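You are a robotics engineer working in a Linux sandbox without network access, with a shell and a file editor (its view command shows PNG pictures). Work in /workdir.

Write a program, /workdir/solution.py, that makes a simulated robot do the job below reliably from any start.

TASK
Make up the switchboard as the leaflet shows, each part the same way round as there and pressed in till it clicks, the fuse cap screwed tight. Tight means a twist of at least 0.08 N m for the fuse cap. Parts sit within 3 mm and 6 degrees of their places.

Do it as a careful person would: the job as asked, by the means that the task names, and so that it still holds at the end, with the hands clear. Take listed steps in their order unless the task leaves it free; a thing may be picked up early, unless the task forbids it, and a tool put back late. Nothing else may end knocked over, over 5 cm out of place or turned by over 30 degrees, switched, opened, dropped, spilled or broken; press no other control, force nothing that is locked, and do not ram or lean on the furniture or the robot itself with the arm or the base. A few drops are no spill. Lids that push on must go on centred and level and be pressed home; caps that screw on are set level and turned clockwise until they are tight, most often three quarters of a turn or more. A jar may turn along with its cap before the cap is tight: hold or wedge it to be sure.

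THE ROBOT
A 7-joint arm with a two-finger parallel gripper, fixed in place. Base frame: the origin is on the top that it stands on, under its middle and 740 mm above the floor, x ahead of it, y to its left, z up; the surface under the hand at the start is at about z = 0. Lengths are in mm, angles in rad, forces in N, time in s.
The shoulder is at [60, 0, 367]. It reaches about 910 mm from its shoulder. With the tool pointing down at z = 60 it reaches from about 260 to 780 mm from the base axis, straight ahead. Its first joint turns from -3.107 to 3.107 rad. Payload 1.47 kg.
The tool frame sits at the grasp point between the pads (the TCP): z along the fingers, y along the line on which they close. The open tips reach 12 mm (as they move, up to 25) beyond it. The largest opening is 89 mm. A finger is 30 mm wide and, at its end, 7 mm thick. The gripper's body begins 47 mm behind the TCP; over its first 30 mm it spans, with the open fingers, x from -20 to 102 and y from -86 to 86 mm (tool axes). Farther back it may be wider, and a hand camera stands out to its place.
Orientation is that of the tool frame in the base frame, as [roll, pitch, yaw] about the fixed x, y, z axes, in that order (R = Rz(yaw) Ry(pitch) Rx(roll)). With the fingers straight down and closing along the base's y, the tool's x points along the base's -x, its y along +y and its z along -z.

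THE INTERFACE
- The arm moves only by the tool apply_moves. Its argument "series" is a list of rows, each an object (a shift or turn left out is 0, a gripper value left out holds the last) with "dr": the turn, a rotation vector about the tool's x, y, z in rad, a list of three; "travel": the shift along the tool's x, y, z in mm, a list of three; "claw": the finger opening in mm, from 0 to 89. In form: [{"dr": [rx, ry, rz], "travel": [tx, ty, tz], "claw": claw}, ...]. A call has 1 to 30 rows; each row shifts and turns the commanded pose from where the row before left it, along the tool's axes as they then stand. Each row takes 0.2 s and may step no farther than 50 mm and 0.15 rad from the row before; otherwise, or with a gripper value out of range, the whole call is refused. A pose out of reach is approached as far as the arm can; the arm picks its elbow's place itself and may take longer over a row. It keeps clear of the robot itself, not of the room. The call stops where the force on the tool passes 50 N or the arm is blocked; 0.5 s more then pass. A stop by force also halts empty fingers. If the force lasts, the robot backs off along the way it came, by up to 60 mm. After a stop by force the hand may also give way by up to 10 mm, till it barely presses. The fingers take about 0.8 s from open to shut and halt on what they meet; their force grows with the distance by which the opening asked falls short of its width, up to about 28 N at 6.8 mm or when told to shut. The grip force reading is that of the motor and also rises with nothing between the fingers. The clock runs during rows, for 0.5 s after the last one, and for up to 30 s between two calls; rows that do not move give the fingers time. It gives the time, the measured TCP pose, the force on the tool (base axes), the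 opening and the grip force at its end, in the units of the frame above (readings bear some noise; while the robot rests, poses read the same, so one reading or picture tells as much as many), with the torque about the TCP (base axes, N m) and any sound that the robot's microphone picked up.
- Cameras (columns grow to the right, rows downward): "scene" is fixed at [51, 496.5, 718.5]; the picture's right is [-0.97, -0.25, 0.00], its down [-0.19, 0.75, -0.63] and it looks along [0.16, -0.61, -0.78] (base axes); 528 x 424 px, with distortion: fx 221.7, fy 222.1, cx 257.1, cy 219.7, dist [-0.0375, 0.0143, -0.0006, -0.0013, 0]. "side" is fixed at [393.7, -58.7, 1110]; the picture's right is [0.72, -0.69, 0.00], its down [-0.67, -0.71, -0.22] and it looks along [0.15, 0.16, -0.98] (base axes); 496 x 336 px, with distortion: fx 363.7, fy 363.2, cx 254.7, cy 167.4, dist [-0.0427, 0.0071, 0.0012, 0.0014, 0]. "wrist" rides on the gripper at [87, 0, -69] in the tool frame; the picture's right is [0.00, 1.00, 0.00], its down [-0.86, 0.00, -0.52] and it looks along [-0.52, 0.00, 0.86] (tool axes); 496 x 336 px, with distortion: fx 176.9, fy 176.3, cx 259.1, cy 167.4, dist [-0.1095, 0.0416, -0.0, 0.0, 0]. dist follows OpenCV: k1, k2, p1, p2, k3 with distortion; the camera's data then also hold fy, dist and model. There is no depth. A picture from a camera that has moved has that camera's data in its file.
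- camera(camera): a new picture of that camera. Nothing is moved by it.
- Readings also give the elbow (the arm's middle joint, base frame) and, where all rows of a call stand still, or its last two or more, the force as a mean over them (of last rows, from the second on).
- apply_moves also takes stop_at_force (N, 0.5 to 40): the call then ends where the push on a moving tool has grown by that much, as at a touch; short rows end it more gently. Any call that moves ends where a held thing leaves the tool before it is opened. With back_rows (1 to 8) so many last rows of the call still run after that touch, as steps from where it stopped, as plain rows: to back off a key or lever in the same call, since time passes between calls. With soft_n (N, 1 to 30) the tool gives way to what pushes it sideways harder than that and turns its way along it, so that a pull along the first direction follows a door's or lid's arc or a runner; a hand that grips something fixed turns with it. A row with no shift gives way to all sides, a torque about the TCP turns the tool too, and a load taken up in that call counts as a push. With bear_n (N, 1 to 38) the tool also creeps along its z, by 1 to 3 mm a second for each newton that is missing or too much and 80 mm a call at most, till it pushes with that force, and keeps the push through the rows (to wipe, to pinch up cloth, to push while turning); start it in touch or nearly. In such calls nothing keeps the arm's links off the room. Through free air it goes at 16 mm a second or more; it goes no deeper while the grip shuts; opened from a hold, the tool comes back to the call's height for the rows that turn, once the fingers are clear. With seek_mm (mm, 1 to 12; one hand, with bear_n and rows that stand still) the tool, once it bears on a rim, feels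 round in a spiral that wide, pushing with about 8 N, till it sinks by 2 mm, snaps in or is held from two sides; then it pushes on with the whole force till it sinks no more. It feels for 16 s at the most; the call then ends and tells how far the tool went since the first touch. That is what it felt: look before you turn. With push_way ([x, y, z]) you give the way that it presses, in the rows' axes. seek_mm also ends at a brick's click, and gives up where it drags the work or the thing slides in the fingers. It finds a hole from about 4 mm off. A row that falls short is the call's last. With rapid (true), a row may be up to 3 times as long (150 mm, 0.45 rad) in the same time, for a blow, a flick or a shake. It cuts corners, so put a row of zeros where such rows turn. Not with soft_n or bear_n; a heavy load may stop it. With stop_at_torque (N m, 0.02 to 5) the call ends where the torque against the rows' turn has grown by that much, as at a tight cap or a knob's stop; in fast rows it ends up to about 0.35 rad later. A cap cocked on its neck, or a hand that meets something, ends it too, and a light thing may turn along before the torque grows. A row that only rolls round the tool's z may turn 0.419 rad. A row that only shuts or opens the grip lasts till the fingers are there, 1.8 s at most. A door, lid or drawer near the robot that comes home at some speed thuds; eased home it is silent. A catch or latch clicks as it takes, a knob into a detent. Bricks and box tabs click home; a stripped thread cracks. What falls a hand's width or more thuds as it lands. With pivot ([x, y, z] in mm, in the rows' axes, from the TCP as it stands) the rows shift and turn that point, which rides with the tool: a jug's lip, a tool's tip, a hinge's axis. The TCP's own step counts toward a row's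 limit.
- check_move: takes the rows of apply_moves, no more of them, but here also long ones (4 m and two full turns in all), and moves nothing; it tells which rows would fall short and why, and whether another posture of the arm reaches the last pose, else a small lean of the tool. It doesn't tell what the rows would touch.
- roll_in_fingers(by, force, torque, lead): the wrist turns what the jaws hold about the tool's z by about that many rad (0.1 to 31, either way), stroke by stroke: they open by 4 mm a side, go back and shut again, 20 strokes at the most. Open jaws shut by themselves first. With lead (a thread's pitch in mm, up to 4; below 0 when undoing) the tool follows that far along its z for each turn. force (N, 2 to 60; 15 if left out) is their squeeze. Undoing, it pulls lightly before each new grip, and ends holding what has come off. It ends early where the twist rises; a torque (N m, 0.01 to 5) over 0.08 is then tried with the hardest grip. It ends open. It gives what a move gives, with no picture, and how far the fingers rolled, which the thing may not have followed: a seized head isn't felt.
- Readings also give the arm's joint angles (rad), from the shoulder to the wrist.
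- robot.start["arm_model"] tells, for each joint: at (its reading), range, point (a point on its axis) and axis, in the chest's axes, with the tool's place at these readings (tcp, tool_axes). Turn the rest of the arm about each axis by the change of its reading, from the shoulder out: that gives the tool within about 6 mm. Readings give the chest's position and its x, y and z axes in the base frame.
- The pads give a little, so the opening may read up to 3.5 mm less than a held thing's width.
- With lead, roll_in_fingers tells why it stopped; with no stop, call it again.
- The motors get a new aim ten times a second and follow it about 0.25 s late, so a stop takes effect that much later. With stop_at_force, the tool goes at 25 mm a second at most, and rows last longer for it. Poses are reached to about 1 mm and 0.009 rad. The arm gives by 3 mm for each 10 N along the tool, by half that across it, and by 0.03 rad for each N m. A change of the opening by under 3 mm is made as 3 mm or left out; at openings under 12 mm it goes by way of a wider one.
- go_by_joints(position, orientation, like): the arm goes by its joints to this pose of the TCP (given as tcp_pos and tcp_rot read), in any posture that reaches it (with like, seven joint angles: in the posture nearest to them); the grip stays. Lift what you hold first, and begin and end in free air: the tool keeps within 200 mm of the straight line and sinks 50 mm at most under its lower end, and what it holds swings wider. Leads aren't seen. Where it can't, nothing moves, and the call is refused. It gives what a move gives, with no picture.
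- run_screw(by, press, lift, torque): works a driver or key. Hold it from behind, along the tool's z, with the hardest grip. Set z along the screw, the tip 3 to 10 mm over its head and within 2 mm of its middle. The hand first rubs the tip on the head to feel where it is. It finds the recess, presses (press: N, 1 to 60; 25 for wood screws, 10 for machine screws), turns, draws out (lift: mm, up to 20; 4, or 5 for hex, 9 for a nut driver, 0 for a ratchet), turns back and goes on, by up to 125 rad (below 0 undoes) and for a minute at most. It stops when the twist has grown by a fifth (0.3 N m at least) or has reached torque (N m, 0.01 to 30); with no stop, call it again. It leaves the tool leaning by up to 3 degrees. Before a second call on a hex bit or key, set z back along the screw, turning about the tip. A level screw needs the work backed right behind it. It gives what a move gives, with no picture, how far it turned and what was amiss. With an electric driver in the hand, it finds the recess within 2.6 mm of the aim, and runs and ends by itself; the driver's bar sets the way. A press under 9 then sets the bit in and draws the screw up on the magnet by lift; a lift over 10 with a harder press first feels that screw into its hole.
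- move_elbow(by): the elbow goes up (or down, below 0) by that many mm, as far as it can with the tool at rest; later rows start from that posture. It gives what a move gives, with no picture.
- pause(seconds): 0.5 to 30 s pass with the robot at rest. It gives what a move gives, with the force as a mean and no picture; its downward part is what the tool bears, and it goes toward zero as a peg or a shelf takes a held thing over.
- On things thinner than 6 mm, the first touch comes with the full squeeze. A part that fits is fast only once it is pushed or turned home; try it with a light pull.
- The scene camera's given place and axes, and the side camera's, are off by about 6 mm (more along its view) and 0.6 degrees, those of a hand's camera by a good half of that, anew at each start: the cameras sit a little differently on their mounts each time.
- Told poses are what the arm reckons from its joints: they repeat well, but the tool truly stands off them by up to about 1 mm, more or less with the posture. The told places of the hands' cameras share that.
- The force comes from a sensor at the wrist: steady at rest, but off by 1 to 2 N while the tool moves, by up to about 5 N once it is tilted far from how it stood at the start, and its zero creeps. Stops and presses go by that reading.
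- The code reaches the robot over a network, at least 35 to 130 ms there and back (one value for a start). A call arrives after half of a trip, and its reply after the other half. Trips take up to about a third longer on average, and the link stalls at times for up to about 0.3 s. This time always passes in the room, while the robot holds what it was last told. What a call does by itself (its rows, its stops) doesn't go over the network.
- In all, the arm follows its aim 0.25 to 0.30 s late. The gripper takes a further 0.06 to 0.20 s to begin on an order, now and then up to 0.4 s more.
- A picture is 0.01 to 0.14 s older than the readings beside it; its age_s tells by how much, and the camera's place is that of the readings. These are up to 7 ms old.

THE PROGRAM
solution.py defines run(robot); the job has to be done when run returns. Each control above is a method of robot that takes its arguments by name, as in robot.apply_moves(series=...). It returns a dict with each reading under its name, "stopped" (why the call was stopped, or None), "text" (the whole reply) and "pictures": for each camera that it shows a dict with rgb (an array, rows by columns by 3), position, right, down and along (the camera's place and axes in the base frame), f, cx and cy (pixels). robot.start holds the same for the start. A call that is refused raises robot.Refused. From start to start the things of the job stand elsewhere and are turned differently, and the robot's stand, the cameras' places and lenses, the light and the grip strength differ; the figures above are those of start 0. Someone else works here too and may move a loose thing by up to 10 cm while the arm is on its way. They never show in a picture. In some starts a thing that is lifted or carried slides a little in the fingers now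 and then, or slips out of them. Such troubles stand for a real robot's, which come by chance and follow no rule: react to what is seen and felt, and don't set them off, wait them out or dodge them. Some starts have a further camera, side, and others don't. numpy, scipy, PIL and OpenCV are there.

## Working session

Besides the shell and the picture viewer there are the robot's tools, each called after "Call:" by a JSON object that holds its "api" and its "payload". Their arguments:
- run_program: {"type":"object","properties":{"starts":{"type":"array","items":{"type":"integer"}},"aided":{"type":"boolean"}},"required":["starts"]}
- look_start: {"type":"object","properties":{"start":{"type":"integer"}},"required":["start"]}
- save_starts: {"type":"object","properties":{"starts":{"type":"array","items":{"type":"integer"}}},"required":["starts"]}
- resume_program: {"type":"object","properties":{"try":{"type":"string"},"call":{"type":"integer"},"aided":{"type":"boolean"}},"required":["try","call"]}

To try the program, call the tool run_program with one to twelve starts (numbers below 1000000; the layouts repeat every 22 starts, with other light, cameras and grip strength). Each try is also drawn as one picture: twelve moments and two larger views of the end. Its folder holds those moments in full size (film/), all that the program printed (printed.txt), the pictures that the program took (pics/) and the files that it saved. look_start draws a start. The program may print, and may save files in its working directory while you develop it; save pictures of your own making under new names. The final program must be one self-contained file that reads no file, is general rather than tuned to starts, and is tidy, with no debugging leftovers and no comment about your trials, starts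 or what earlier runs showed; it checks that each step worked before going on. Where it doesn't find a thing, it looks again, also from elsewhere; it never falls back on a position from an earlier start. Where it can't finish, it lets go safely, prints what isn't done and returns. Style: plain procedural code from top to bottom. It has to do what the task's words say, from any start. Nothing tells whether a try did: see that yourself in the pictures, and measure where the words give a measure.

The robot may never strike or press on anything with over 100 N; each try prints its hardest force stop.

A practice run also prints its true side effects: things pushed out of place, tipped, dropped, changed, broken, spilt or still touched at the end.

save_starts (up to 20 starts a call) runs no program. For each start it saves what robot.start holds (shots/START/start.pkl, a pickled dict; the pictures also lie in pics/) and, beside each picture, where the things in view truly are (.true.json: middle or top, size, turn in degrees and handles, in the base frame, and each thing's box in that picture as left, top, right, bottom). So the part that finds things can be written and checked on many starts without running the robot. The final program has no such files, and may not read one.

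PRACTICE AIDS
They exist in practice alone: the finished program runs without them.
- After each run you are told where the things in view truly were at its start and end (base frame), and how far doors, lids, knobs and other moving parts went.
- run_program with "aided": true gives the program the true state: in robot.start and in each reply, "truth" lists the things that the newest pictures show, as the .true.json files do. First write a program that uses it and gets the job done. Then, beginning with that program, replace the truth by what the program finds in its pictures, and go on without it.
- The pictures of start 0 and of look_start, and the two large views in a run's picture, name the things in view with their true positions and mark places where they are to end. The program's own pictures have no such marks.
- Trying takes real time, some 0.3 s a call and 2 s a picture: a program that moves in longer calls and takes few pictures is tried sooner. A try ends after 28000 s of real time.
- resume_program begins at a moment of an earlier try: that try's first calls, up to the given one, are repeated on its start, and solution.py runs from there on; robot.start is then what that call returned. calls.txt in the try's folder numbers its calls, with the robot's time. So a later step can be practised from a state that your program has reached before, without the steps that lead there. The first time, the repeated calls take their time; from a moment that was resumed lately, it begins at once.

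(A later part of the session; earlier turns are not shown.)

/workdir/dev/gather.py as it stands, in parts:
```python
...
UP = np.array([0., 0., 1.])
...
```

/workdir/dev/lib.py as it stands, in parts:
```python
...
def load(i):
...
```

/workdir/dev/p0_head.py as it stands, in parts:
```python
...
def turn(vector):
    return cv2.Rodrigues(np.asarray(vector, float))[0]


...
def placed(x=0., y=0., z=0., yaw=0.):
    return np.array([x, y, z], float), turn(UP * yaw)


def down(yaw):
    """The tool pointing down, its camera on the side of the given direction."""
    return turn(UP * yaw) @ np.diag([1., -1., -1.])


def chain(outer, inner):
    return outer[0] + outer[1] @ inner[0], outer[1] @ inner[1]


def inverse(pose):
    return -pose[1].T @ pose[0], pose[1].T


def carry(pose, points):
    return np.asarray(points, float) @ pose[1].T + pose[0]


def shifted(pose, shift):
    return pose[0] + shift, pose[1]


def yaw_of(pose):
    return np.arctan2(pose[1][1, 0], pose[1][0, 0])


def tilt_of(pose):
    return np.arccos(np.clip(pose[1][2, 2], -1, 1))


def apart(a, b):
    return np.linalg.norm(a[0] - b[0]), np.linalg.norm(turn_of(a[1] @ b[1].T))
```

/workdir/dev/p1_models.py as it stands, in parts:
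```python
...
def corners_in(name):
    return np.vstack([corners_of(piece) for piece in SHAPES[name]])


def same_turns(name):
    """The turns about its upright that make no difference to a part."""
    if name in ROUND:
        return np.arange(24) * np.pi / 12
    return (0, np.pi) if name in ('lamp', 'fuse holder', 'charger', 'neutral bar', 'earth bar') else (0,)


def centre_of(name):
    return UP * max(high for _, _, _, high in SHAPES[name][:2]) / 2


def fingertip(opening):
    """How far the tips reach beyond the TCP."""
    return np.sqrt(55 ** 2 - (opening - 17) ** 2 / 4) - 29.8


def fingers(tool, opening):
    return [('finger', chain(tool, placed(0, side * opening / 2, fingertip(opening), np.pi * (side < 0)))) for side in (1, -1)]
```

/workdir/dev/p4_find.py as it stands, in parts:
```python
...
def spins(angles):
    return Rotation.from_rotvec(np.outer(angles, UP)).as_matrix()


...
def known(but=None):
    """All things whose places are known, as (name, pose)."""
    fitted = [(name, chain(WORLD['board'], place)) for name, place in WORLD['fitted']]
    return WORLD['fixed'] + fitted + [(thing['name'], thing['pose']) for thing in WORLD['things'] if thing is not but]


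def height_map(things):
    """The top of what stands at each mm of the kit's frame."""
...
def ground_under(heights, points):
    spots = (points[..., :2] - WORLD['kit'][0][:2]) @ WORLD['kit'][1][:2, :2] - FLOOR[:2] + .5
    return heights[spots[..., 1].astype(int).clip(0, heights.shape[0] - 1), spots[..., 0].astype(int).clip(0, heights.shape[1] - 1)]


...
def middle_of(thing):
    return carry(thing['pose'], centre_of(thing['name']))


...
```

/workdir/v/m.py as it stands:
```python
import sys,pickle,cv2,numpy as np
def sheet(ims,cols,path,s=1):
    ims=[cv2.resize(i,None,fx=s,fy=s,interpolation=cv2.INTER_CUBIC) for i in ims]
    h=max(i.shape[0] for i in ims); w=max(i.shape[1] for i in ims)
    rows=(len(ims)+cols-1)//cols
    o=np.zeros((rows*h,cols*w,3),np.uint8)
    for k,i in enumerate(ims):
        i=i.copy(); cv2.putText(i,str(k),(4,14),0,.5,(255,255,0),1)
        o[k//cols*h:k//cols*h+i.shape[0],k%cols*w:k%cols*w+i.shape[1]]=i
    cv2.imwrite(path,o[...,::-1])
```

View /workdir/v/a.png

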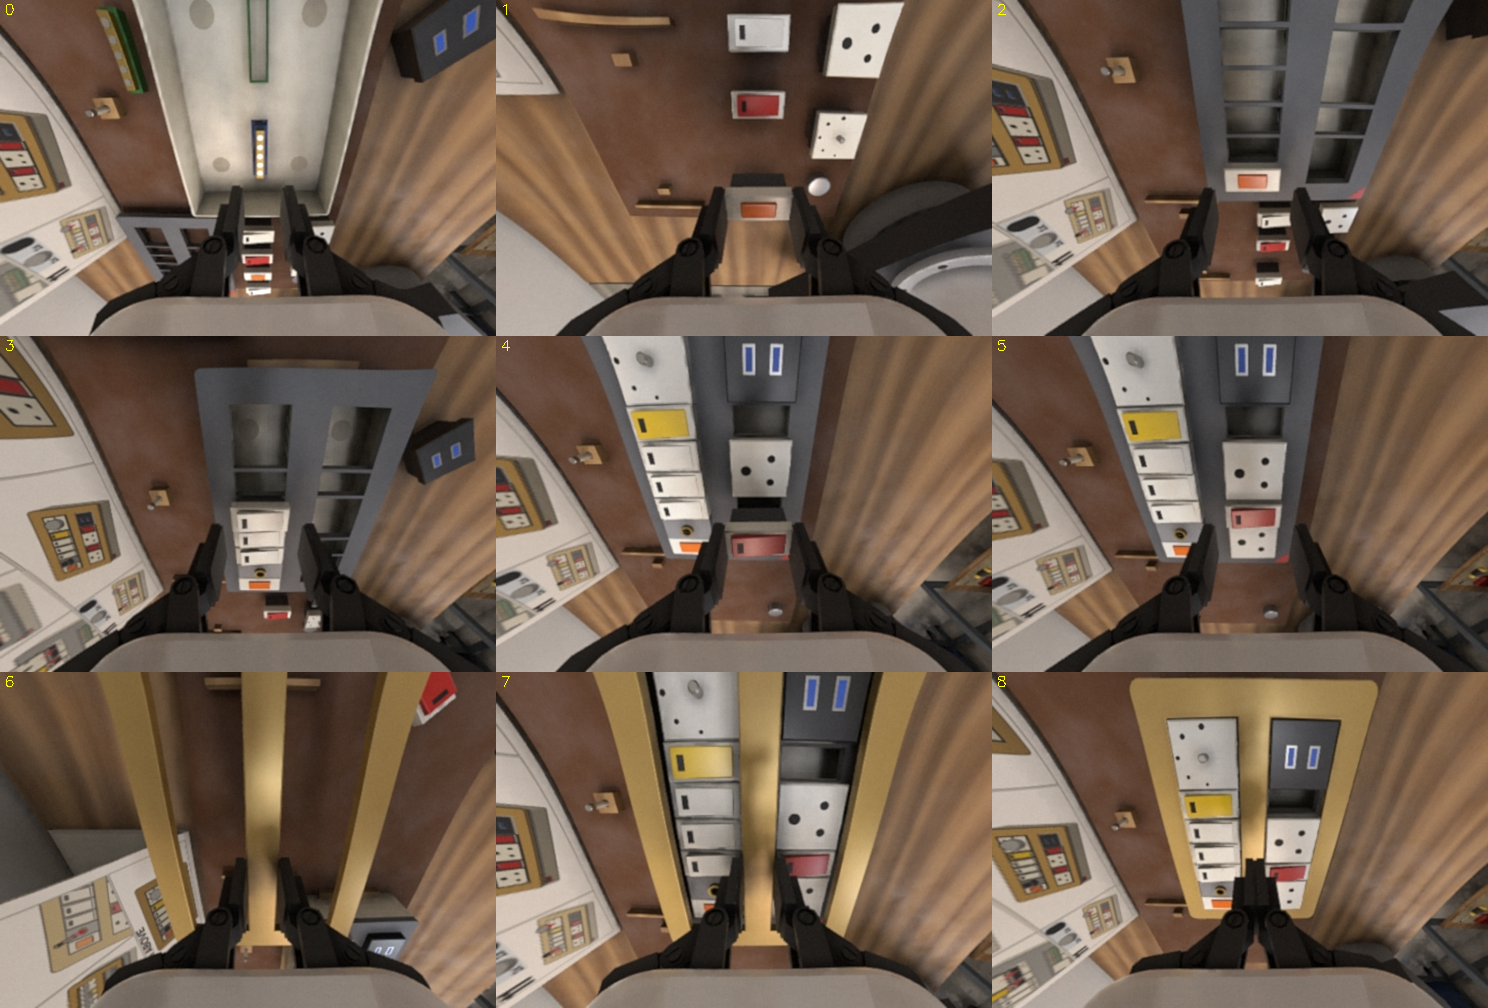

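```bash
cd /workdir; cat > dev/p5_room.py <<'E'

# ---------------------------------------------------------------- reach and room

ARM = {}
STEERED = [0, 1, 3, 4, 5, 6]


def read_arm(start):
    model, chest = start['arm_model'], (np.array(start['chest position']), np.array(start['chest axes']).T)
    axes, limits = np.array(model['axis']) @ chest[1].T, np.array(model['range']) + (.08, -.08)
    limits[3, 0] = .6
    ARM.update(at=np.array(model['at']), limits=limits, points=carry(chest, model['point']),
               axes=axes / np.linalg.norm(axes, axis=1)[:, None],
               tool=chain(chest, (np.array(model['tcp']), Rotation.from_matrix(np.array(model['tool_axes']).T).as_matrix())))


def forward(joints):
    """The tool's pose at these joint angles, and a point on each joint's axis and its direction."""
    link, points, axes = placed(), [], []
    for point, axis, angle in zip(ARM['points'], ARM['axes'], joints - ARM['at']):
        points.append(link[1] @ point + link[0])
        axes.append(link[1] @ axis)
        rotation = turn(axis * angle)
        link = chain(link, (point - rotation @ point, rotation))
    return chain(link, ARM['tool']), np.array(points), np.array(axes)


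def bearing(point):
    """The direction in which a point lies from the shoulder, and how far out."""
    x, y = (point - ARM['points'][0])[:2]
    return np.arctan2(y, x), np.hypot(x, y)


def joints_for(pose, seed=None):
    """Joint angles with the elbow straight up that bring the tool to a pose, or None."""
    position, axes = pose
    if seed is None:
        way, spin = bearing(position - 167 * axes[:, 2])[0], np.arctan2(axes[1, 0] + axes[0, 1], axes[0, 0] - axes[1, 1])
        seed = way, .2, 0, 1.8, 0, 1.2, (way - spin + np.pi) % (2 * np.pi) - np.pi
    joints = np.array(seed, float)
    for _ in range(25):
        tool, points, ways = forward(joints)
        miss = np.r_[(position - tool[0]) / 300, cv2.Rodrigues(axes @ tool[1].T)[0].ravel()]
        if np.linalg.norm(miss) < 1e-3:
            return joints
        slopes = np.vstack([np.cross(ways, tool[0] - points).T / 300, ways.T])[:, STEERED]
        step = np.linalg.solve(slopes.T @ slopes + 1e-3 * np.eye(6), slopes.T @ miss)
        joints[STEERED] += step * min(1, .5 / abs(step).max())
        joints = joints.clip(*ARM['limits'].T)
    return None


def own_boxes(name):
    """Boxes that enclose a shape, each as rows of its three axes, its centre and its half sizes."""
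    if (name, 'boxes') not in MODELS:
        boxes = []
        for _, outline, low, high in SHAPES[name]:
            centre, half = (*outline.mean(0), (low + high) / 2), np.r_[np.ptp(outline, axis=0), high - low] / 2
            if len(outline) > 8:
                boxes += [np.vstack([turn(UP * k * np.pi / 4), centre, half * (1, .42, 1)]) for k in range(4)]
            elif high - low > .6:
                boxes.append(np.vstack([np.eye(3), centre, half]))
        MODELS[name, 'boxes'] = np.array(boxes)
    return MODELS[name, 'boxes']


def solids(things):
    """The enclosing boxes of (name, pose) pairs."""
    rows = []
    for name, pose in things:
        boxes = own_boxes(name).copy()
        boxes[:, :4] = boxes[:, :4] @ pose[1].T
        boxes[:, 3] += pose[0]
        rows.append(boxes)
    return np.concatenate(rows)


def hand(tool, opening):
    return solids(fingers(tool, opening) + [('palm', tool)])


def obstacles(but=None):
    return solids(known(but) + [('table', placed())])


def gap(ours, theirs, enough=12.):
    """The least distance between two sets of boxes, by separating axes; at most enough, below 0 where they meet."""
    offsets = np.einsum('jak,ijk->ija', theirs[:, :3], ours[:, None, 3] - theirs[:, 3])
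    rows, columns = np.nonzero((abs(offsets) - theirs[:, 4]).max(2) - np.linalg.norm(ours[:, 4], axis=1)[:, None] < enough)
    a, b = ours[rows], theirs[columns]
    ways = np.concatenate([a[:, :3], b[:, :3], np.cross(a[:, :3, None], b[:, None, :3]).reshape(-1, 9, 3)], 1)
    spans = sum(abs(ways @ box[:, :3].transpose(0, 2, 1)) @ box[:, 4, :, None] for box in (a, b))
    lengths = np.linalg.norm(ways, axis=2, keepdims=True)
    gaps = np.where(lengths > 1e-3, (abs(ways @ (a - b)[:, 3, :, None]) - spans) / (lengths + 1e-9), -99)
    return gaps.max(1).min(initial=enough)


def view_pose(target, distance, spin=0.):
    """Joint angles from which the wrist camera looks at a point, or None."""
    way = bearing(target)[0]
    for lean in (0, .2, -.2, .4, -.4, .6, -.6, .8, 1.):
        axes = turn(UP * way) @ turn((0, -lean, 0)) @ down(spin)
        tool = target - axes @ ((87, 0, -69) + distance * np.array([-.24, 0, .97])), axes
        joints = joints_for(tool)
        if joints is not None and joints[3] > .7 and np.hypot(*tool[0][:2]) > 230:
            if not WORLD.get('kit') or gap(hand(tool, 89), obstacles(), 25) > 20:
                return joints
    return None
E
cat > dev/p6_grips.py <<'E'

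# ---------------------------------------------------------------- choosing grips

STANDOFF = 50
WIDTHS = {'grid': 50, 'face plate': 21.5, 'neutral bar': 12, 'earth bar': 12, 'knob': 30, 'fuse cap': 18.8, 'fuse': 6.4}


def grip_at(name, yaw, x, y, tips, lean=0.):
    """A grip on a part from above, the fingertips at that height: the tool's pose on the part and the width."""
    width, axes = WIDTHS.get(name, 45), turn((0, lean, 0)) @ down(yaw)
    return (np.array([x, y, tips]) - axes[:, 2] * fingertip(width), axes), width


def fitting_grips(name):
    """The grips in which a part can be fitted, each after its cost."""
    ends = (0, np.pi)
    if name == 'grid':
        return [(0, *grip_at(name, yaw + np.pi / 2, 0, -34, 3)) for yaw in ends]
    if name == 'face plate':
        return [(abs(x) / 60 + 5 * abs(lean), *grip_at(name, yaw, x, 0, 2 + 15 * abs(lean), lean))
                for yaw in ends for x in (-72, -60, 0, 60, 72) for lean in (0, -.12, .12)]
    if name.endswith('bar'):
        return [(abs(x) / 10, *grip_at(name, yaw, x, 0, 5)) for yaw in ends for x in (0, -8, 8)]
    if name in ROUND:
        return [(0, *grip_at(name, yaw, 0, 0, 25 if name == 'fuse' else 4)) for yaw in np.arange(12) * np.pi / 6]
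    return [(abs(x) / 20, *grip_at(name, yaw, x, 0, 24.5)) for yaw in ends for x in (0, 5, -5)]


def lowest_lift(place, grip, width, others):
    """How far above its place a held part must stay, for the hand to clear what is there."""
    for lift in np.arange(-1.5, 20):
        tool = chain(shifted(place, UP * lift), grip)
        if min(gap(hand(tool, opening), others) for opening in (width - 1.5, width + 7)) > .4:
            return lift
    return 99


def way_in(thing, tool, width, part, others):
    """How the hand gets to a grip and away with the part: a plan with its cost, or None."""
    closed = gap(hand(tool, width), others)
    if closed < 1.2:
        return None
    own = solids([(thing['name'], thing['pose'])])
    room, opening = max((min(gap(hand(tool, opening), others), closed, gap(hand(tool, opening), own) - 1), opening)
                        for opening in np.minimum(width + np.array([10, 17, 28]), 88))
    joints = joints_for(tool) if room > 1.2 else None
    if joints is None:
        return None
    for way in (UP - tool[1][:, 2], -tool[1][:, 2]):
        way = way / np.linalg.norm(way)
        hover = joints_for(shifted(tool, way * STANDOFF), joints)
        if hover is not None and abs(hover - joints).max() < .6 and all(
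                gap(np.concatenate([hand(shifted(tool, way * back), opening), solids([(thing['name'], shifted(part, way * back))])]),
                    others) > 1 for back in (12, 28, STANDOFF)):
            tried = sum(distance < 10 and angle < .2 for distance, angle in (apart(tool, old) for old in thing.get('tried', [])))
            cost = .4 * max(4 - room, 0) + 2 * tried + 3 * max(.8 - joints[3], joints[3] - 2.95, 0)
            return {'cost': cost, 'tool': tool, 'width': width, 'opening': opening, 'way': way, 'hover': hover}
    return None


def fitting_plan(thing, place):
    """The best way to pick a part up so that it can be fitted at once, or None."""
    name, others, plans = thing['name'], obstacles(thing), []
    for cost, grip, width in fitting_grips(name):
        plan = way_in(thing, chain(thing['pose'], grip), width, thing['pose'], others)
        for spin in same_turns(name)[::2 if name in ROUND else 1] if plan else ():
            goal = chain(WORLD['board'], chain(place, placed(yaw=spin)))
            if name in ROUND and abs(chain(goal, grip)[1][:, 0] @ WORLD['board'][1][:, 0]) < .95:
                continue
            joints = joints_for(chain(shifted(goal, UP * 20), grip))
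            if joints is not None:
                extra = .25 * lowest_lift(goal, grip, width, others) + .1 * abs(joints[6]) + .1 * abs(plan['hover'][6])
                plans.append({**plan, 'cost': plan['cost'] + cost + extra, 'grip': grip, 'spin': spin})
    return min((plan for plan in plans if plan['cost'] < 12), key=lambda plan: plan['cost'], default=None)


def loose_grips(thing):
    """Grips from any side, as rows of cost, tool pose on the part, width, and the turn that closing gives the part."""
    name, (_, rotation) = thing['name'], thing['pose']
    _, outline, low, high = SHAPES[name][0]
    middle, upward, grips = UP * (low + high) / 2, rotation[2], []
    if name not in ROUND:
        closings = [(sign * axis, np.ptp(outline, axis=0)[k]) for k, axis in enumerate(np.eye(3)[:2]) for sign in (1, -1)]
    elif abs(upward[2]) > .8:
        closings = [(axes[0], WIDTHS[name]) for axes in spins(np.arange(24) * np.pi / 12)]
    else:
        closings = [(sign * np.cross(upward, UP) / np.hypot(*upward[:2]), WIDTHS[name]) for sign in (1, -1)]
    for (closing, width), lean in itertools.product(closings, np.arange(-7, 8) * .16):
        if abs(closing @ upward) < .87 and width < 50:
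            along = (closing @ upward) * closing - upward
            along = turn(closing * lean) @ along / np.linalg.norm(along)
            axes = np.c_[np.cross(closing, along), closing, along]
            for depth, side, skew in itertools.product((10, 6.5, 3), (0, -7, 7), (0,) if len(closings) > 4 else (0, -.2, .2, -.4, .4)):
                cost = along @ upward + 1 + 2.5 * abs(skew) + .1 * (10 - depth) + .05 * abs(side)
                grips.append((cost, (middle + axes @ (side, 0, depth - fingertip(width)), axes), width, skew))
    return sorted(grips, key=lambda grip: grip[0])


def rests_for(name, grip, width):
    """The ways in which a part in this grip can be set on flat ground, as (cost, pose over the origin)."""
    table, rests = solids([('table', placed())]), []
    for k, rest in enumerate(RESTS[:5]):
        axes = rest @ grip[1]
        if abs(axes[2, 1]) < .1 and axes[2, 2] < 0 and (name not in ROUND or k == 0 or abs(grip[1][2, 2]) < .5 or grip[1][2, 2] > 0):
            for tip in (0, .1, .2):
                rotation = turn(axes[:, 1] * tip * np.sign(axes[2, 0])) @ rest
                position = -rotation @ centre_of(name) * (1, 1, 0) - UP * (corners_in(name) @ rotation[2]).min()
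                tool = chain((position, rotation), grip)
                if min(gap(hand(tool, opening), table) for opening in (width, width + 16)) > 2:
                    rests.append((4 * (k > 0) + 3 * tip + (1 + tool[1][2, 2]) / 2, (position, rotation)))
                    break
    return sorted(rests, key=lambda rest: rest[0])


def free_spots(thing):
    """Flat, clear places at an easy reach, the handiest first."""
    heights, spots = height_map(known(thing)), []
    patch = np.c_[np.mgrid[-44:45:4, -44:45:4].reshape(2, -1).T, np.zeros(23 * 23)]
    patch = patch[np.linalg.norm(patch, axis=1) < 45]
    for x, y in itertools.product(range(-380, 381, 20), (-230, -200, -165, -68, -30, 10, 130)):
        spot = carry(WORLD['kit'], (x, y, 0))
        ground, reach = ground_under(heights, spot + patch), bearing(spot)[1]
        if np.ptp(ground) < .5 and ground[0] < 13 and 330 < reach < 620:
            cost = abs(reach - 460) + .3 * np.linalg.norm(spot - thing['pose'][0]) + .2 * (ground_under(heights, spot + 2 * patch) > 20).sum()
            spots.append((cost, spot + UP * ground[0]))
    return [spot for _, spot in sorted(spots, key=lambda spot: spot[0])]


def set_down_plan(thing, grip, width, rest, spots, others):
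    """Where a held part can be set down in this rest: the part's pose there and the joint angles above it, or None."""
    for spot in spots[:8]:
        heading = yaw_of(chain(rest, grip))
        for spin in (0, .8, -.8, 1.57, -1.57, 2.3, -2.3):
            part = chain(placed(*spot, bearing(spot)[0] + spin - heading), rest)
            plan = way_in({'name': thing['name'], 'pose': part}, chain(part, grip), width, part, others)
            if plan and plan['cost'] < 1:
                return {**plan, 'part': part}
    return None


def staging_plan(thing):
    """The best way to pick a part up so that it can be set down handier, upright if that can be, or None."""
    name, others, spots, best = thing['name'], obstacles(thing), free_spots(thing), None
    middle, reached = middle_of(thing), {}
    for cost, grip, width, skew in loose_grips(thing):
        if best and cost >= best['cost']:
            break
        part = chain((middle, turn(UP * skew)), shifted(thing['pose'], -middle))
        tool = chain(part, grip)
        key = tool[1].round(2).tobytes()
        if key not in reached:
            reached[key] = joints_for(shifted(tool, -tool[1][:, 2] * 10)) is not None
        plan = way_in(thing, tool, width, part, others) if reached[key] else None
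        for extra, rest in rests_for(name, grip, width) if plan else ():
            if (not best or cost + plan['cost'] + extra < best['cost']) and set_down_plan(thing, grip, width, rest, spots, others):
                best = {**plan, 'cost': cost + plan['cost'] + extra, 'grip': grip, 'rest': rest}
    return best
E
cat > dev/g1.py <<'E'
exec(open('/workdir/dev/lib.py').read())
STEPS=[('neutral bar',-50,0,16),('earth bar',50,0,16),('grid',0,0,52),('lamp',-82.25,34,43),('fuse holder',-58.75,34,43),*[('light switch',x,34,43) for x in(-35.25,-11.75,11.75)],('bell push',35.25,34,43),('fan regulator',70.5,34,43),('socket',-70.5,-34,43),('socket',0,-34,43),('charger',70.5,-34,43),('power switch',-35.25,-34,43),('power switch',35.25,-34,43),('face plate',0,0,65.5),('fuse',-58.75,34,56),('knob',70.5,34,75),('fuse cap',-58.75,34,76)]
def lean(t): return np.degrees(np.arccos(-t[1][2,2].clip(-1,1)))
for i in map(int,sys.argv[1:]):
    WORLD.update(pickle.load(open(f'dev/world{i}.pkl','rb'))); read_arm(pickle.load(open(f'shots/{i}/start.pkl','rb'))); WORLD['fitted']=[]
    print('==',i); out=[]
    for name,x,y,z in STEPS:
        th=[t for t in WORLD['things'] if t['name']==name]
        if not th: print('  missing',name); continue
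        th=th[0]
        for k in range(3):
            t=time.time(); p=fitting_plan(th,placed(x,y,z))
            if p: 
                out.append('%s %.1f'%(name[:5],p['cost'])); break
            t1=time.time(); p=staging_plan(th); c=middle_of(th)
            if not p: print('  NO PLAN',name,carry(inverse(WORLD['kit']),c).round(),'r%d tilt%d %.1fs'%(bearing(c)[1],np.degrees(tilt_of(th['pose'])),time.time()-t1)); break
            d=set_down_plan(th,p['grip'],p['width'],p['rest'],free_spots(th),obstacles(th))
            print('  stage',name,carry(inverse(WORLD['kit']),c).round(),'r%d tilt%d cost %.1f w%d o%d lean %d -> %d rest %d at'%(bearing(c)[1],np.degrees(tilt_of(th['pose'])),p['cost'],p['width'],p['opening'],lean(p['tool']),lean(d['tool']),np.degrees(tilt_of(d['part']))),carry(inverse(WORLD['kit']),d['part'][0]).round(),p['hover'].round(1),'%.1f %.1fs'%(t1-t,time.time()-t1))
            q=d['part']; th['pose']=placed(*q[0],yaw_of(q)) if tilt_of(q)<.3 else q
        WORLD['things'].remove(th) if 0 else WORLD.update(things=[t for t in WORLD['things'] if t is not th]); WORLD['fitted'].append((name,placed(x,y,z)))
    print('  ',*out)
E
export OMP_NUM_THREADS=1 OPENBLAS_NUM_THREADS=1; (python3 dev/g1.py 0 1 3 5 6 8 9 > /tmp/a.txt 2>&1 &  python3 dev/g1.py 10 11 12 13 18 20 21 > /tmp/b.txt 2>&1; wait); cat /tmp/a.txt /tmp/b.txt
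```

```text
== 0
  stage bell push [271.   5.  28.] r734 tilt0 cost 0.0 w45 o62 lean 9 -> 9 rest 0 at [  40. -165.   -0.] [ 0.3  1.1  0.   1.  -0.1  0.9 -2.8] 0.0 0.1s
  stage power switch [366.   9.  28.] r826 tilt0 cost 0.8 w23 o40 lean 55 -> 54 rest 0 at [  40. -165.   -0.] [ 0.4  1.2  0.   1.  -1.5  0.6  1.9] 0.0 0.8s
  NO PLAN fuse [  0. 150.  28.] r563 tilt0 1.6s
  stage knob [-320.  -73.   19.] r178 tilt0 cost 2.3 w30 o58 lean 18 -> 24 rest 5 at [-119.  130.   13.] [ 0.8 -0.1  0.   3.   0.3  0.5  0.2] 0.0 1.9s
  NO PLAN fuse cap [ 377. -132.    9.] r810 tilt0 1.8s
   neutr -0.3 earth -0.2 grid -0.2 lamp -0.2 fuse  -0.0 light -0.0 light 0.2 light 0.1 bell  0.1 fan r 0.3 socke -0.2 socke -0.3 charg -0.3 power 2.0 power 2.1 face  3.1 knob -0.3
== 1
  stage fan regulator [-247.  -73.   28.] r211 tilt0 cost 0.1 w46 o74 lean 9 -> 9 rest 0 at [-100.  130.   12.] [ 0.1 -0.2  0.   3.  -0.3  0.4 -0.5] 0.0 0.3s
  stage power switch [361.  -5.  27.] r788 tilt0 cost 0.2 w45 o73 lean 27 -> 27 rest 0 at [  60. -165.   -0.] [-0.5  1.1  0.   1.1  0.5  0.5 -0.9] 0.0 0.2s
  NO PLAN fuse [ -0. 150.  28.] r543 tilt0 1.7s
  stage knob [-320.  -73.   19.] r167 tilt0 cost 2.5 w30 o58 lean 18 -> 24 rest 5 at [-99. 130.  13.] [ 0.5 -0.2  0.   3.1 -0.5  0.5 -0.3] 0.1 2.3s
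   neutr -0.2 earth -0.2 grid -0.2 lamp -0.2 fuse  -0.0 light -0.0 light 0.1 light 0.0 bell  0.0 fan r -0.2 socke -0.3 socke -0.1 charg -0.3 power 2.0 power 2.1 face  3.0 knob -0.3 fuse  -0.3
== 3
  stage lamp [-289.   18.   28.] r227 tilt0 cost 0.0 w23 o51 lean 9 -> 9 rest 0 at [-80. 130.  12.] [-0.3 -0.1  0.   3.   0.3  0.4 -2.6] 0.0 0.2s
  stage light switch [-352.   14.   28.] r218 tilt0 cost 0.0 w45 o73 lean 9 -> 9 rest 0 at [-80. 130.  12.] [ 0.1 -0.1  0.   3.  -0.1  0.4 -0.2] 0.0 0.1s
  stage fan regulator [-247.  -73.   28.] r160 tilt0 cost 0.2 w46 o63 lean 27 -> 27 rest 0 at [ 120. -200.    0.] [-0.4 -0.   0.   2.9 -0.3  0.7 -0.2] 0.0 0.2s
  stage socket [-170.  -73.   28.] r214 tilt0 cost 0.0 w46 o74 lean 9 -> 9 rest 0 at [ 120. -200.    0.] [-0.9 -0.2  0.   3.  -0.3  0.4 -0.6] 0.0 0.2s
  stage charger [  46. -114.   28.] r396 tilt0 cost 0.0 w46 o74 lean 0 -> 0 rest 0 at [ 120. -165.    0.] [-1.3  0.2  0.   2.5  0.   0.4  2. ] 0.0 0.1s
  missing power switch
  NO PLAN fuse [  0. 150.  28.] r490 tilt0 1.8s
  NO PLAN knob [-320.  -73.   19.] r132 tilt0 2.3s
  stage fuse cap [ 350. -127.    9.] r693 tilt0 cost 1.3 w18 o46 lean 0 -> 0 rest 0 at [ 120. -165.    0.] [-1.5  1.1  0.   1.   0.   1.  -1.5] 0.0 1.9s
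   neutr -0.2 earth -0.3 grid -0.2 lamp -0.1 fuse  -0.0 light 0.0 light -0.0 light -0.1 bell  0.0 fan r -0.2 socke -0.2 socke -0.2 charg -0.2 power 2.2 face  3.0 fuse  -0.3
== 5
  stage power switch [370.  14.  27.] r802 tilt0 cost 0.3 w23 o40 lean 36 -> 36 rest 0 at [  60. -165.   -0.] [-0.4  1.2  0.   1.  -0.8  0.6  1.3] 0.0 0.2s
  NO PLAN fuse [ -0. 150.  28.] r543 tilt0 2.0s
  stage knob [-320.  -73.   19.] r167 tilt0 cost 2.5 w30 o58 lean 18 -> 24 rest 5 at [-99. 130.  13.] [ 0.5 -0.2  0.   3.1 -0.5  0.5 -0.3] 0.1 2.6s
  NO PLAN fuse cap [ 409. -125.    9.] r811 tilt85 0.9s
   neutr -0.2 earth -0.3 grid -0.2 lamp -0.2 fuse  0.0 light 0.0 light 0.2 light -0.0 bell  -0.0 fan r -0.2 socke -0.2 socke -0.3 charg -0.3 power 2.0 power 2.1 face  3.0 knob -0.3
== 6
  stage power switch [324.   5.  28.] r756 tilt0 cost 0.1 w45 o62 lean 18 -> 18 rest 0 at [  60. -165.   -0.] [-0.5  1.1  0.   1.2 -0.2  0.6 -2.7] 0.0 0.2s
  NO PLAN fuse [  0. 150.  28.] r544 tilt0 1.8s
  stage knob [-320.  -73.   19.] r168 tilt0 cost 2.5 w30 o58 lean 18 -> 24 rest 5 at [-99. 130.  13.] [ 0.5 -0.2  0.   3.1 -0.5  0.5 -0.3] 0.1 2.7s
  stage fuse cap [ 343. -136.    9.] r745 tilt0 cost 2.4 w18 o46 lean 27 -> 27 rest 0 at [  60. -165.   -0.] [-0.8  1.2  0.   0.9  0.6  0.9 -1.6] 0.0 1.9s
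   neutr 0.1 earth -0.3 grid -0.2 lamp -0.2 fuse  0.2 light 0.0 light -0.0 light 0.3 bell  0.0 fan r -0.1 socke -0.1 socke -0.0 charg -0.2 power 2.0 power 2.1 face  3.0 knob -0.3 fuse  -0.3
== 8
  stage neutral bar [-53. 174.  21.] r540 tilt0 cost 1.8 w12 o40 lean 0 -> 0 rest 0 at [-80. 130.  12.] [0.8 0.6 0.  1.9 0.  0.6 0.1] 0.0 0.8s
  stage charger [ 134. -138.   16.] r569 tilt0 cost 0.0 w45 o73 lean 9 -> 9 rest 0 at [  40. -200.    0.] [0.1 0.7 0.  1.8 0.3 0.6 1.5] 0.0 0.2s
  stage power switch [372.  26.  28.] r837 tilt0 cost 2.6 w23 o51 lean 36 -> 36 rest 0 at [  20. -165.    0.] [ 0.3  1.2  0.   1.  -0.5  0.3 -2.4] 0.0 1.8s
  NO PLAN fuse [  0. 150.  28.] r563 tilt0 1.7s
  stage knob [-320.  -72.   19.] r179 tilt0 cost 2.4 w30 o47 lean 18 -> 24 rest 5 at [-139.  130.   13.] [ 0.8 -0.1  0.   3.   0.3  0.5  0.2] 0.0 1.9s
  stage fuse cap [ 221. -133.    9.] r656 tilt0 cost 1.1 w18 o46 lean 0 -> 0 rest 0 at [  40. -200.    0.] [ 0.1  1.   0.   1.3  0.   0.9 -1.4] 0.0 1.6s
   neutr -0.3 earth 0.2 grid -0.2 lamp -0.2 fuse  -0.0 light 0.2 light 0.6 light 0.4 bell  0.1 fan r 0.2 socke 0.4 socke -0.2 charg -0.3 power 2.1 power 2.0 face  3.2 knob -0.3 fuse  -0.3
== 9
  stage lamp [-271.    5.   28.] r228 tilt0 cost 0.0 w23 o40 lean 9 -> 9 rest 0 at [-60. 130.  12.] [ 0.7 -0.1  0.   2.9 -0.   0.5 -0.1] 0.1 0.2s
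  stage light switch [-324.    5.   28.] r227 tilt0 cost 0.0 w23 o51 lean 9 -> 9 rest 0 at [-60. 130.  12.] [ 0.9 -0.1  0.   2.9  0.   0.5  0.1] 0.1 0.2s
  stage fan regulator [-247.  -73.   28.] r156 tilt0 cost 0.2 w46 o63 lean 27 -> 27 rest 0 at [ 160. -165.    0.] [ 0.6 -0.   0.   2.9 -0.1  0.8 -0.1] 0.0 0.2s
  stage socket [-170.  -73.   28.] r195 tilt0 cost 0.1 w46 o63 lean 18 -> 18 rest 0 at [ 160. -165.    0.] [ 0.2 -0.1  0.   2.9 -0.3  0.6 -0.3] 0.0 0.2s
  stage power switch [407.   0.  20.] r738 tilt23 cost 0.2 w23 o51 lean 23 -> 36 rest 0 at [ 160. -165.    0.] [-0.6  1.1  0.   1.1  0.5  0.8 -0.6] 0.0 0.2s
  NO PLAN fuse [ -0. 150.  28.] r475 tilt0 1.8s
  NO PLAN knob [-320.  -73.   19.] r149 tilt0 1.8s
   neutr -0.2 earth -0.1 grid -0.3 lamp -0.1 fuse  0.0 light -0.0 light 1.2 light 0.1 bell  -0.0 fan r -0.2 socke -0.1 socke -0.2 charg -0.3 power 2.3 power 2.1 face  3.0 fuse  -0.3
== 10
  stage lamp [-271.    5.   28.] r227 tilt0 cost 0.0 w23 o40 lean 9 -> 9 rest 0 at [-60. 130.  12.] [ 0.7 -0.1  0.   2.9 -0.   0.5 -0.1] 0.1 0.2s
  stage light switch [-324.    5.   28.] r227 tilt0 cost 0.0 w23 o51 lean 9 -> 9 rest 0 at [-60. 130.  12.] [ 0.9 -0.1  0.   2.9  0.   0.5  0.1] 0.1 0.1s
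  stage socket [-170.  -73.   28.] r194 tilt0 cost 0.1 w46 o63 lean 18 -> 18 rest 0 at [ 160. -165.   -0.] [ 0.2 -0.1  0.   2.9 -0.3  0.6 -0.3] 0.0 0.4s
  stage socket [406. -85.  25.] r715 tilt18 cost 0.1 w45 o73 lean 20 -> 33 rest 0 at [ 160. -165.   -0.] [-0.5  1.1  0.   1.  -0.4  1.   1.1] 0.0 0.2s
  NO PLAN fuse [  0. 150.  28.] r475 tilt0 1.6s
  NO PLAN knob [-320.  -73.   19.] r149 tilt0 1.9s
   neutr -0.2 earth -0.3 grid -0.3 lamp -0.1 fuse  0.0 light 0.1 light 0.1 light 0.2 bell  0.2 fan r -0.1 socke -0.1 socke -0.1 charg 1.0 power 2.3 power 2.1 face  3.0 fuse  -0.3
== 11
  stage lamp [433. -44.  11.] r788 tilt79 cost 6.7 w45 o73 lean 45 -> 34 rest 90 at [ 105. -229.   11.] [-1.2  1.2  0.   1.  -1.1  0.7  1.8] 0.0 1.0s
  stage lamp [ 120. -230.   11.] r459 tilt90 cost 1.4 w45 o73 lean 27 -> 62 rest 0 at [ 120. -230.    0.] [-1.6  0.8  0.   1.6 -0.   1.2  0. ] 0.0 1.4s
  stage light switch [-324.    5.   28.] r209 tilt0 cost 0.1 w45 o73 lean 18 -> 18 rest 0 at [-80. 130.  12.] [ 0.1 -0.2  0.   3.1 -0.8  0.4 -0.7] 0.0 0.2s
  stage fan regulator [-164.  -65.   28.] r223 tilt0 cost 0.0 w46 o63 lean 9 -> 9 rest 0 at [ 120. -230.    0.] [-0.9 -0.1  0.   3.  -0.1  0.4 -0.2] 0.1 0.2s
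  missing power switch
  NO PLAN fuse [  0. 150.  28.] r490 tilt0 1.7s
  NO PLAN knob [-321.  -73.   19.] r131 tilt0 2.2s
  NO PLAN fuse cap [ 315. -127.   10.] r659 tilt89 0.8s
   neutr -0.3 earth -0.2 grid -0.2 lamp -0.1 fuse  -0.0 light 0.1 light -0.0 light 0.1 bell  0.0 fan r -0.2 socke -0.1 socke -0.1 charg -0.2 power 2.2 face  3.0
== 12
  stage socket [ -36. -144.   16.] r356 tilt0 cost 0.0 w45 o73 lean 9 -> 9 rest 0 at [-140. -165.   -0.] [-0.3  0.2  0.   2.6 -0.4  0.4 -0.9] 0.0 0.1s
  stage socket [300. -68.  28.] r195 tilt0 cost 0.1 w45 o73 lean 18 -> 18 rest 0 at [ 80. 130.  12.] [-1.5 -0.1  0.   2.9 -0.2  0.6 -0.2] 0.0 0.2s
  NO PLAN fuse [ -0. 150.  28.] r511 tilt0 1.8s
  NO PLAN fuse cap [ 229. -128.    9.] r152 tilt0 1.9s
   neutr -0.0 earth -0.2 grid -0.2 lamp -0.3 fuse  0.1 light 0.0 light 0.4 light -0.0 bell  0.1 fan r -0.2 socke -0.3 socke -0.1 charg -0.2 power 2.0 power 2.2 face  3.1 knob -0.3
== 13
  stage light switch [-438.   30.    9.] r256 tilt82 cost 4.7 w45 o73 lean 2 -> 7 rest 90 at [-110.  118.   24.] [ 1.   0.   0.   3.  -0.   0.2 -1.7] 0.0 2.2s
  stage light switch [-100.  130.   23.] r460 tilt90 cost 2.4 w45 o73 lean 27 -> 62 rest 0 at [-180.  130.   12.] [0.  0.8 0.  1.6 0.1 1.2 0.1] 0.0 2.2s
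  stage fan regulator [ -16. -114.   28.] r395 tilt0 cost 0.0 w46 o74 lean 0 -> 0 rest 0 at [  60. -200.    0.] [-0.5  0.2  0.   2.5  0.   0.4 -1.3] 0.0 0.1s
  stage power switch [324.   6.  27.] r755 tilt0 cost 0.1 w45 o62 lean 18 -> 18 rest 0 at [  60. -165.    0.] [-0.5  1.1  0.   1.2 -0.2  0.6 -2.7] 0.0 0.2s
  NO PLAN fuse [ -0. 150.  28.] r543 tilt0 1.9s
  stage knob [-229.  -72.   19.] r224 tilt0 cost 1.3 w30 o58 lean 0 -> 0 rest 0 at [-100.  130.   12.] [-0.1 -0.1  0.   3.1  0.   0.2 -0.1] 0.1 3.0s
  stage fuse cap [ 332. -104.   21.] r737 tilt0 cost 0.9 w18 o46 lean 9 -> 9 rest 0 at [  60. -165.    0.] [-0.7  1.2  0.   0.9  0.1  0.9 -0.8] 0.1 2.1s
   neutr -0.2 earth 0.5 grid -0.2 lamp -0.2 fuse  0.0 light 0.1 light 0.0 light -0.0 bell  -0.0 fan r -0.2 socke -0.3 socke -0.2 charg -0.2 power 2.1 power 2.1 face  3.0 knob -0.3 fuse  -0.3
== 18
  NO PLAN neutral bar [31. 99. 21.] r496 tilt0 0.7s
  stage fuse holder [150. -15.  28.] r539 tilt0 cost 0.0 w23 o51 lean 0 -> 0 rest 0 at [ 100. -165.   -0.] [-0.4  0.6  0.   2.  -0.   0.6 -2.6] 0.0 0.1s
  stage light switch [-324.    6.   28.] r228 tilt0 cost 0.0 w23 o51 lean 9 -> 9 rest 0 at [-160.  130.   12.] [ 0.7 -0.1  0.   2.9 -0.   0.5 -0.1] 0.1 0.2s
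  stage fan regulator [-247.  -73.   28.] r179 tilt0 cost 0.1 w46 o63 lean 18 -> 18 rest 0 at [-60. 130.  12.] [ 0.3 -0.1  0.   3.  -0.3  0.6 -0.2] 0.0 0.2s
  stage power switch [358.   1.  27.] r740 tilt0 cost 0.0 w45 o62 lean 9 -> 9 rest 0 at [ 120. -165.   -0.] [-0.5  1.1  0.   1.  -0.1  0.9  0.3] 0.0 0.1s
  NO PLAN fuse [ -0. 150.  28.] r508 tilt0 1.7s
  stage knob [-320.  -72.   19.] r151 tilt0 cost 2.6 w30 o58 lean 18 -> 24 rest 5 at [-59. 130.  13.] [ 0.4 -0.1  0.   3.1  0.3  0.5  0.2] 0.0 2.0s
   earth -0.2 grid -0.2 lamp 0.0 fuse  0.1 light 0.1 light -0.0 light 0.4 bell  -0.0 fan r -0.2 socke -0.1 socke 0.3 charg -0.3 power 2.0 power 2.1 face  3.0 knob -0.3 fuse  -0.2
== 20
  stage earth bar [-48. 174.  21.] r466 tilt0 cost 1.7 w12 o40 lean 0 -> 0 rest 0 at [-60. 130.  12.] [ 0.2  0.4  0.   2.3  0.   0.5 -2.9] 0.0 0.8s
  stage lamp [-271.    5.   28.] r227 tilt0 cost 0.0 w23 o40 lean 9 -> 9 rest 0 at [-60. 130.  12.] [ 0.7 -0.1  0.   2.9 -0.   0.5 -0.1] 0.1 0.2s
  stage fan regulator [-247.  -73.   28.] r156 tilt0 cost 0.2 w46 o63 lean 27 -> 27 rest 0 at [ 160. -165.    0.] [ 0.6 -0.   0.   2.9 -0.1  0.8 -0.1] 0.0 0.2s
  stage socket [-170.  -73.   28.] r194 tilt0 cost 0.1 w46 o63 lean 18 -> 18 rest 0 at [ 160. -165.    0.] [ 0.2 -0.1  0.   2.9 -0.3  0.6 -0.3] 0.0 0.2s
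  NO PLAN fuse [  0. 150.  28.] r474 tilt0 1.7s
  NO PLAN knob [-320.  -72.   19.] r149 tilt0 1.8s
   neutr -0.2 earth -0.3 grid -0.3 lamp -0.1 fuse  0.0 light -0.0 light 0.6 light 0.1 bell  0.2 fan r -0.2 socke -0.1 socke -0.2 charg -0.2 power 2.3 power 2.0 face  3.0 fuse  -0.3
== 21
  stage bell push [271.   5.  28.] r750 tilt0 cost 0.1 w45 o62 lean 18 -> 18 rest 0 at [  20. -165.    0.] [ 0.4  1.   0.   1.2 -0.2  0.6 -2.6] 0.0 0.2s
  stage power switch [324.   6.  28.] r800 tilt0 cost 0.2 w45 o62 lean 27 -> 27 rest 0 at [  20. -165.    0.] [ 0.4  1.2  0.   1.  -0.4  0.5 -2.5] 0.0 0.2s
  NO PLAN fuse [ -0. 150.  28.] r596 tilt0 1.7s
  stage knob [-320.  -73.   19.] r220 tilt0 cost 2.3 w30 o58 lean 18 -> 24 rest 5 at [-200.  129.   13.] [0.9 0.  0.  2.9 0.3 0.6 0.3] 0.0 1.9s
  stage fuse cap [ 304. -169.    9.] r740 tilt0 cost 0.9 w18 o46 lean 9 -> 9 rest 0 at [  20. -165.    0.] [ 0.1  1.2  0.   1.  -0.1  0.9  0.4] 0.1 2.0s
   neutr -0.2 earth -0.1 grid -0.2 lamp -0.2 fuse  0.0 light 0.0 light -0.0 light 0.1 bell  0.1 fan r -0.2 socke -0.2 socke -0.3 charg -0.3 power 2.0 power 2.1 face  3.8 knob -0.3 fuse  -0.3
```

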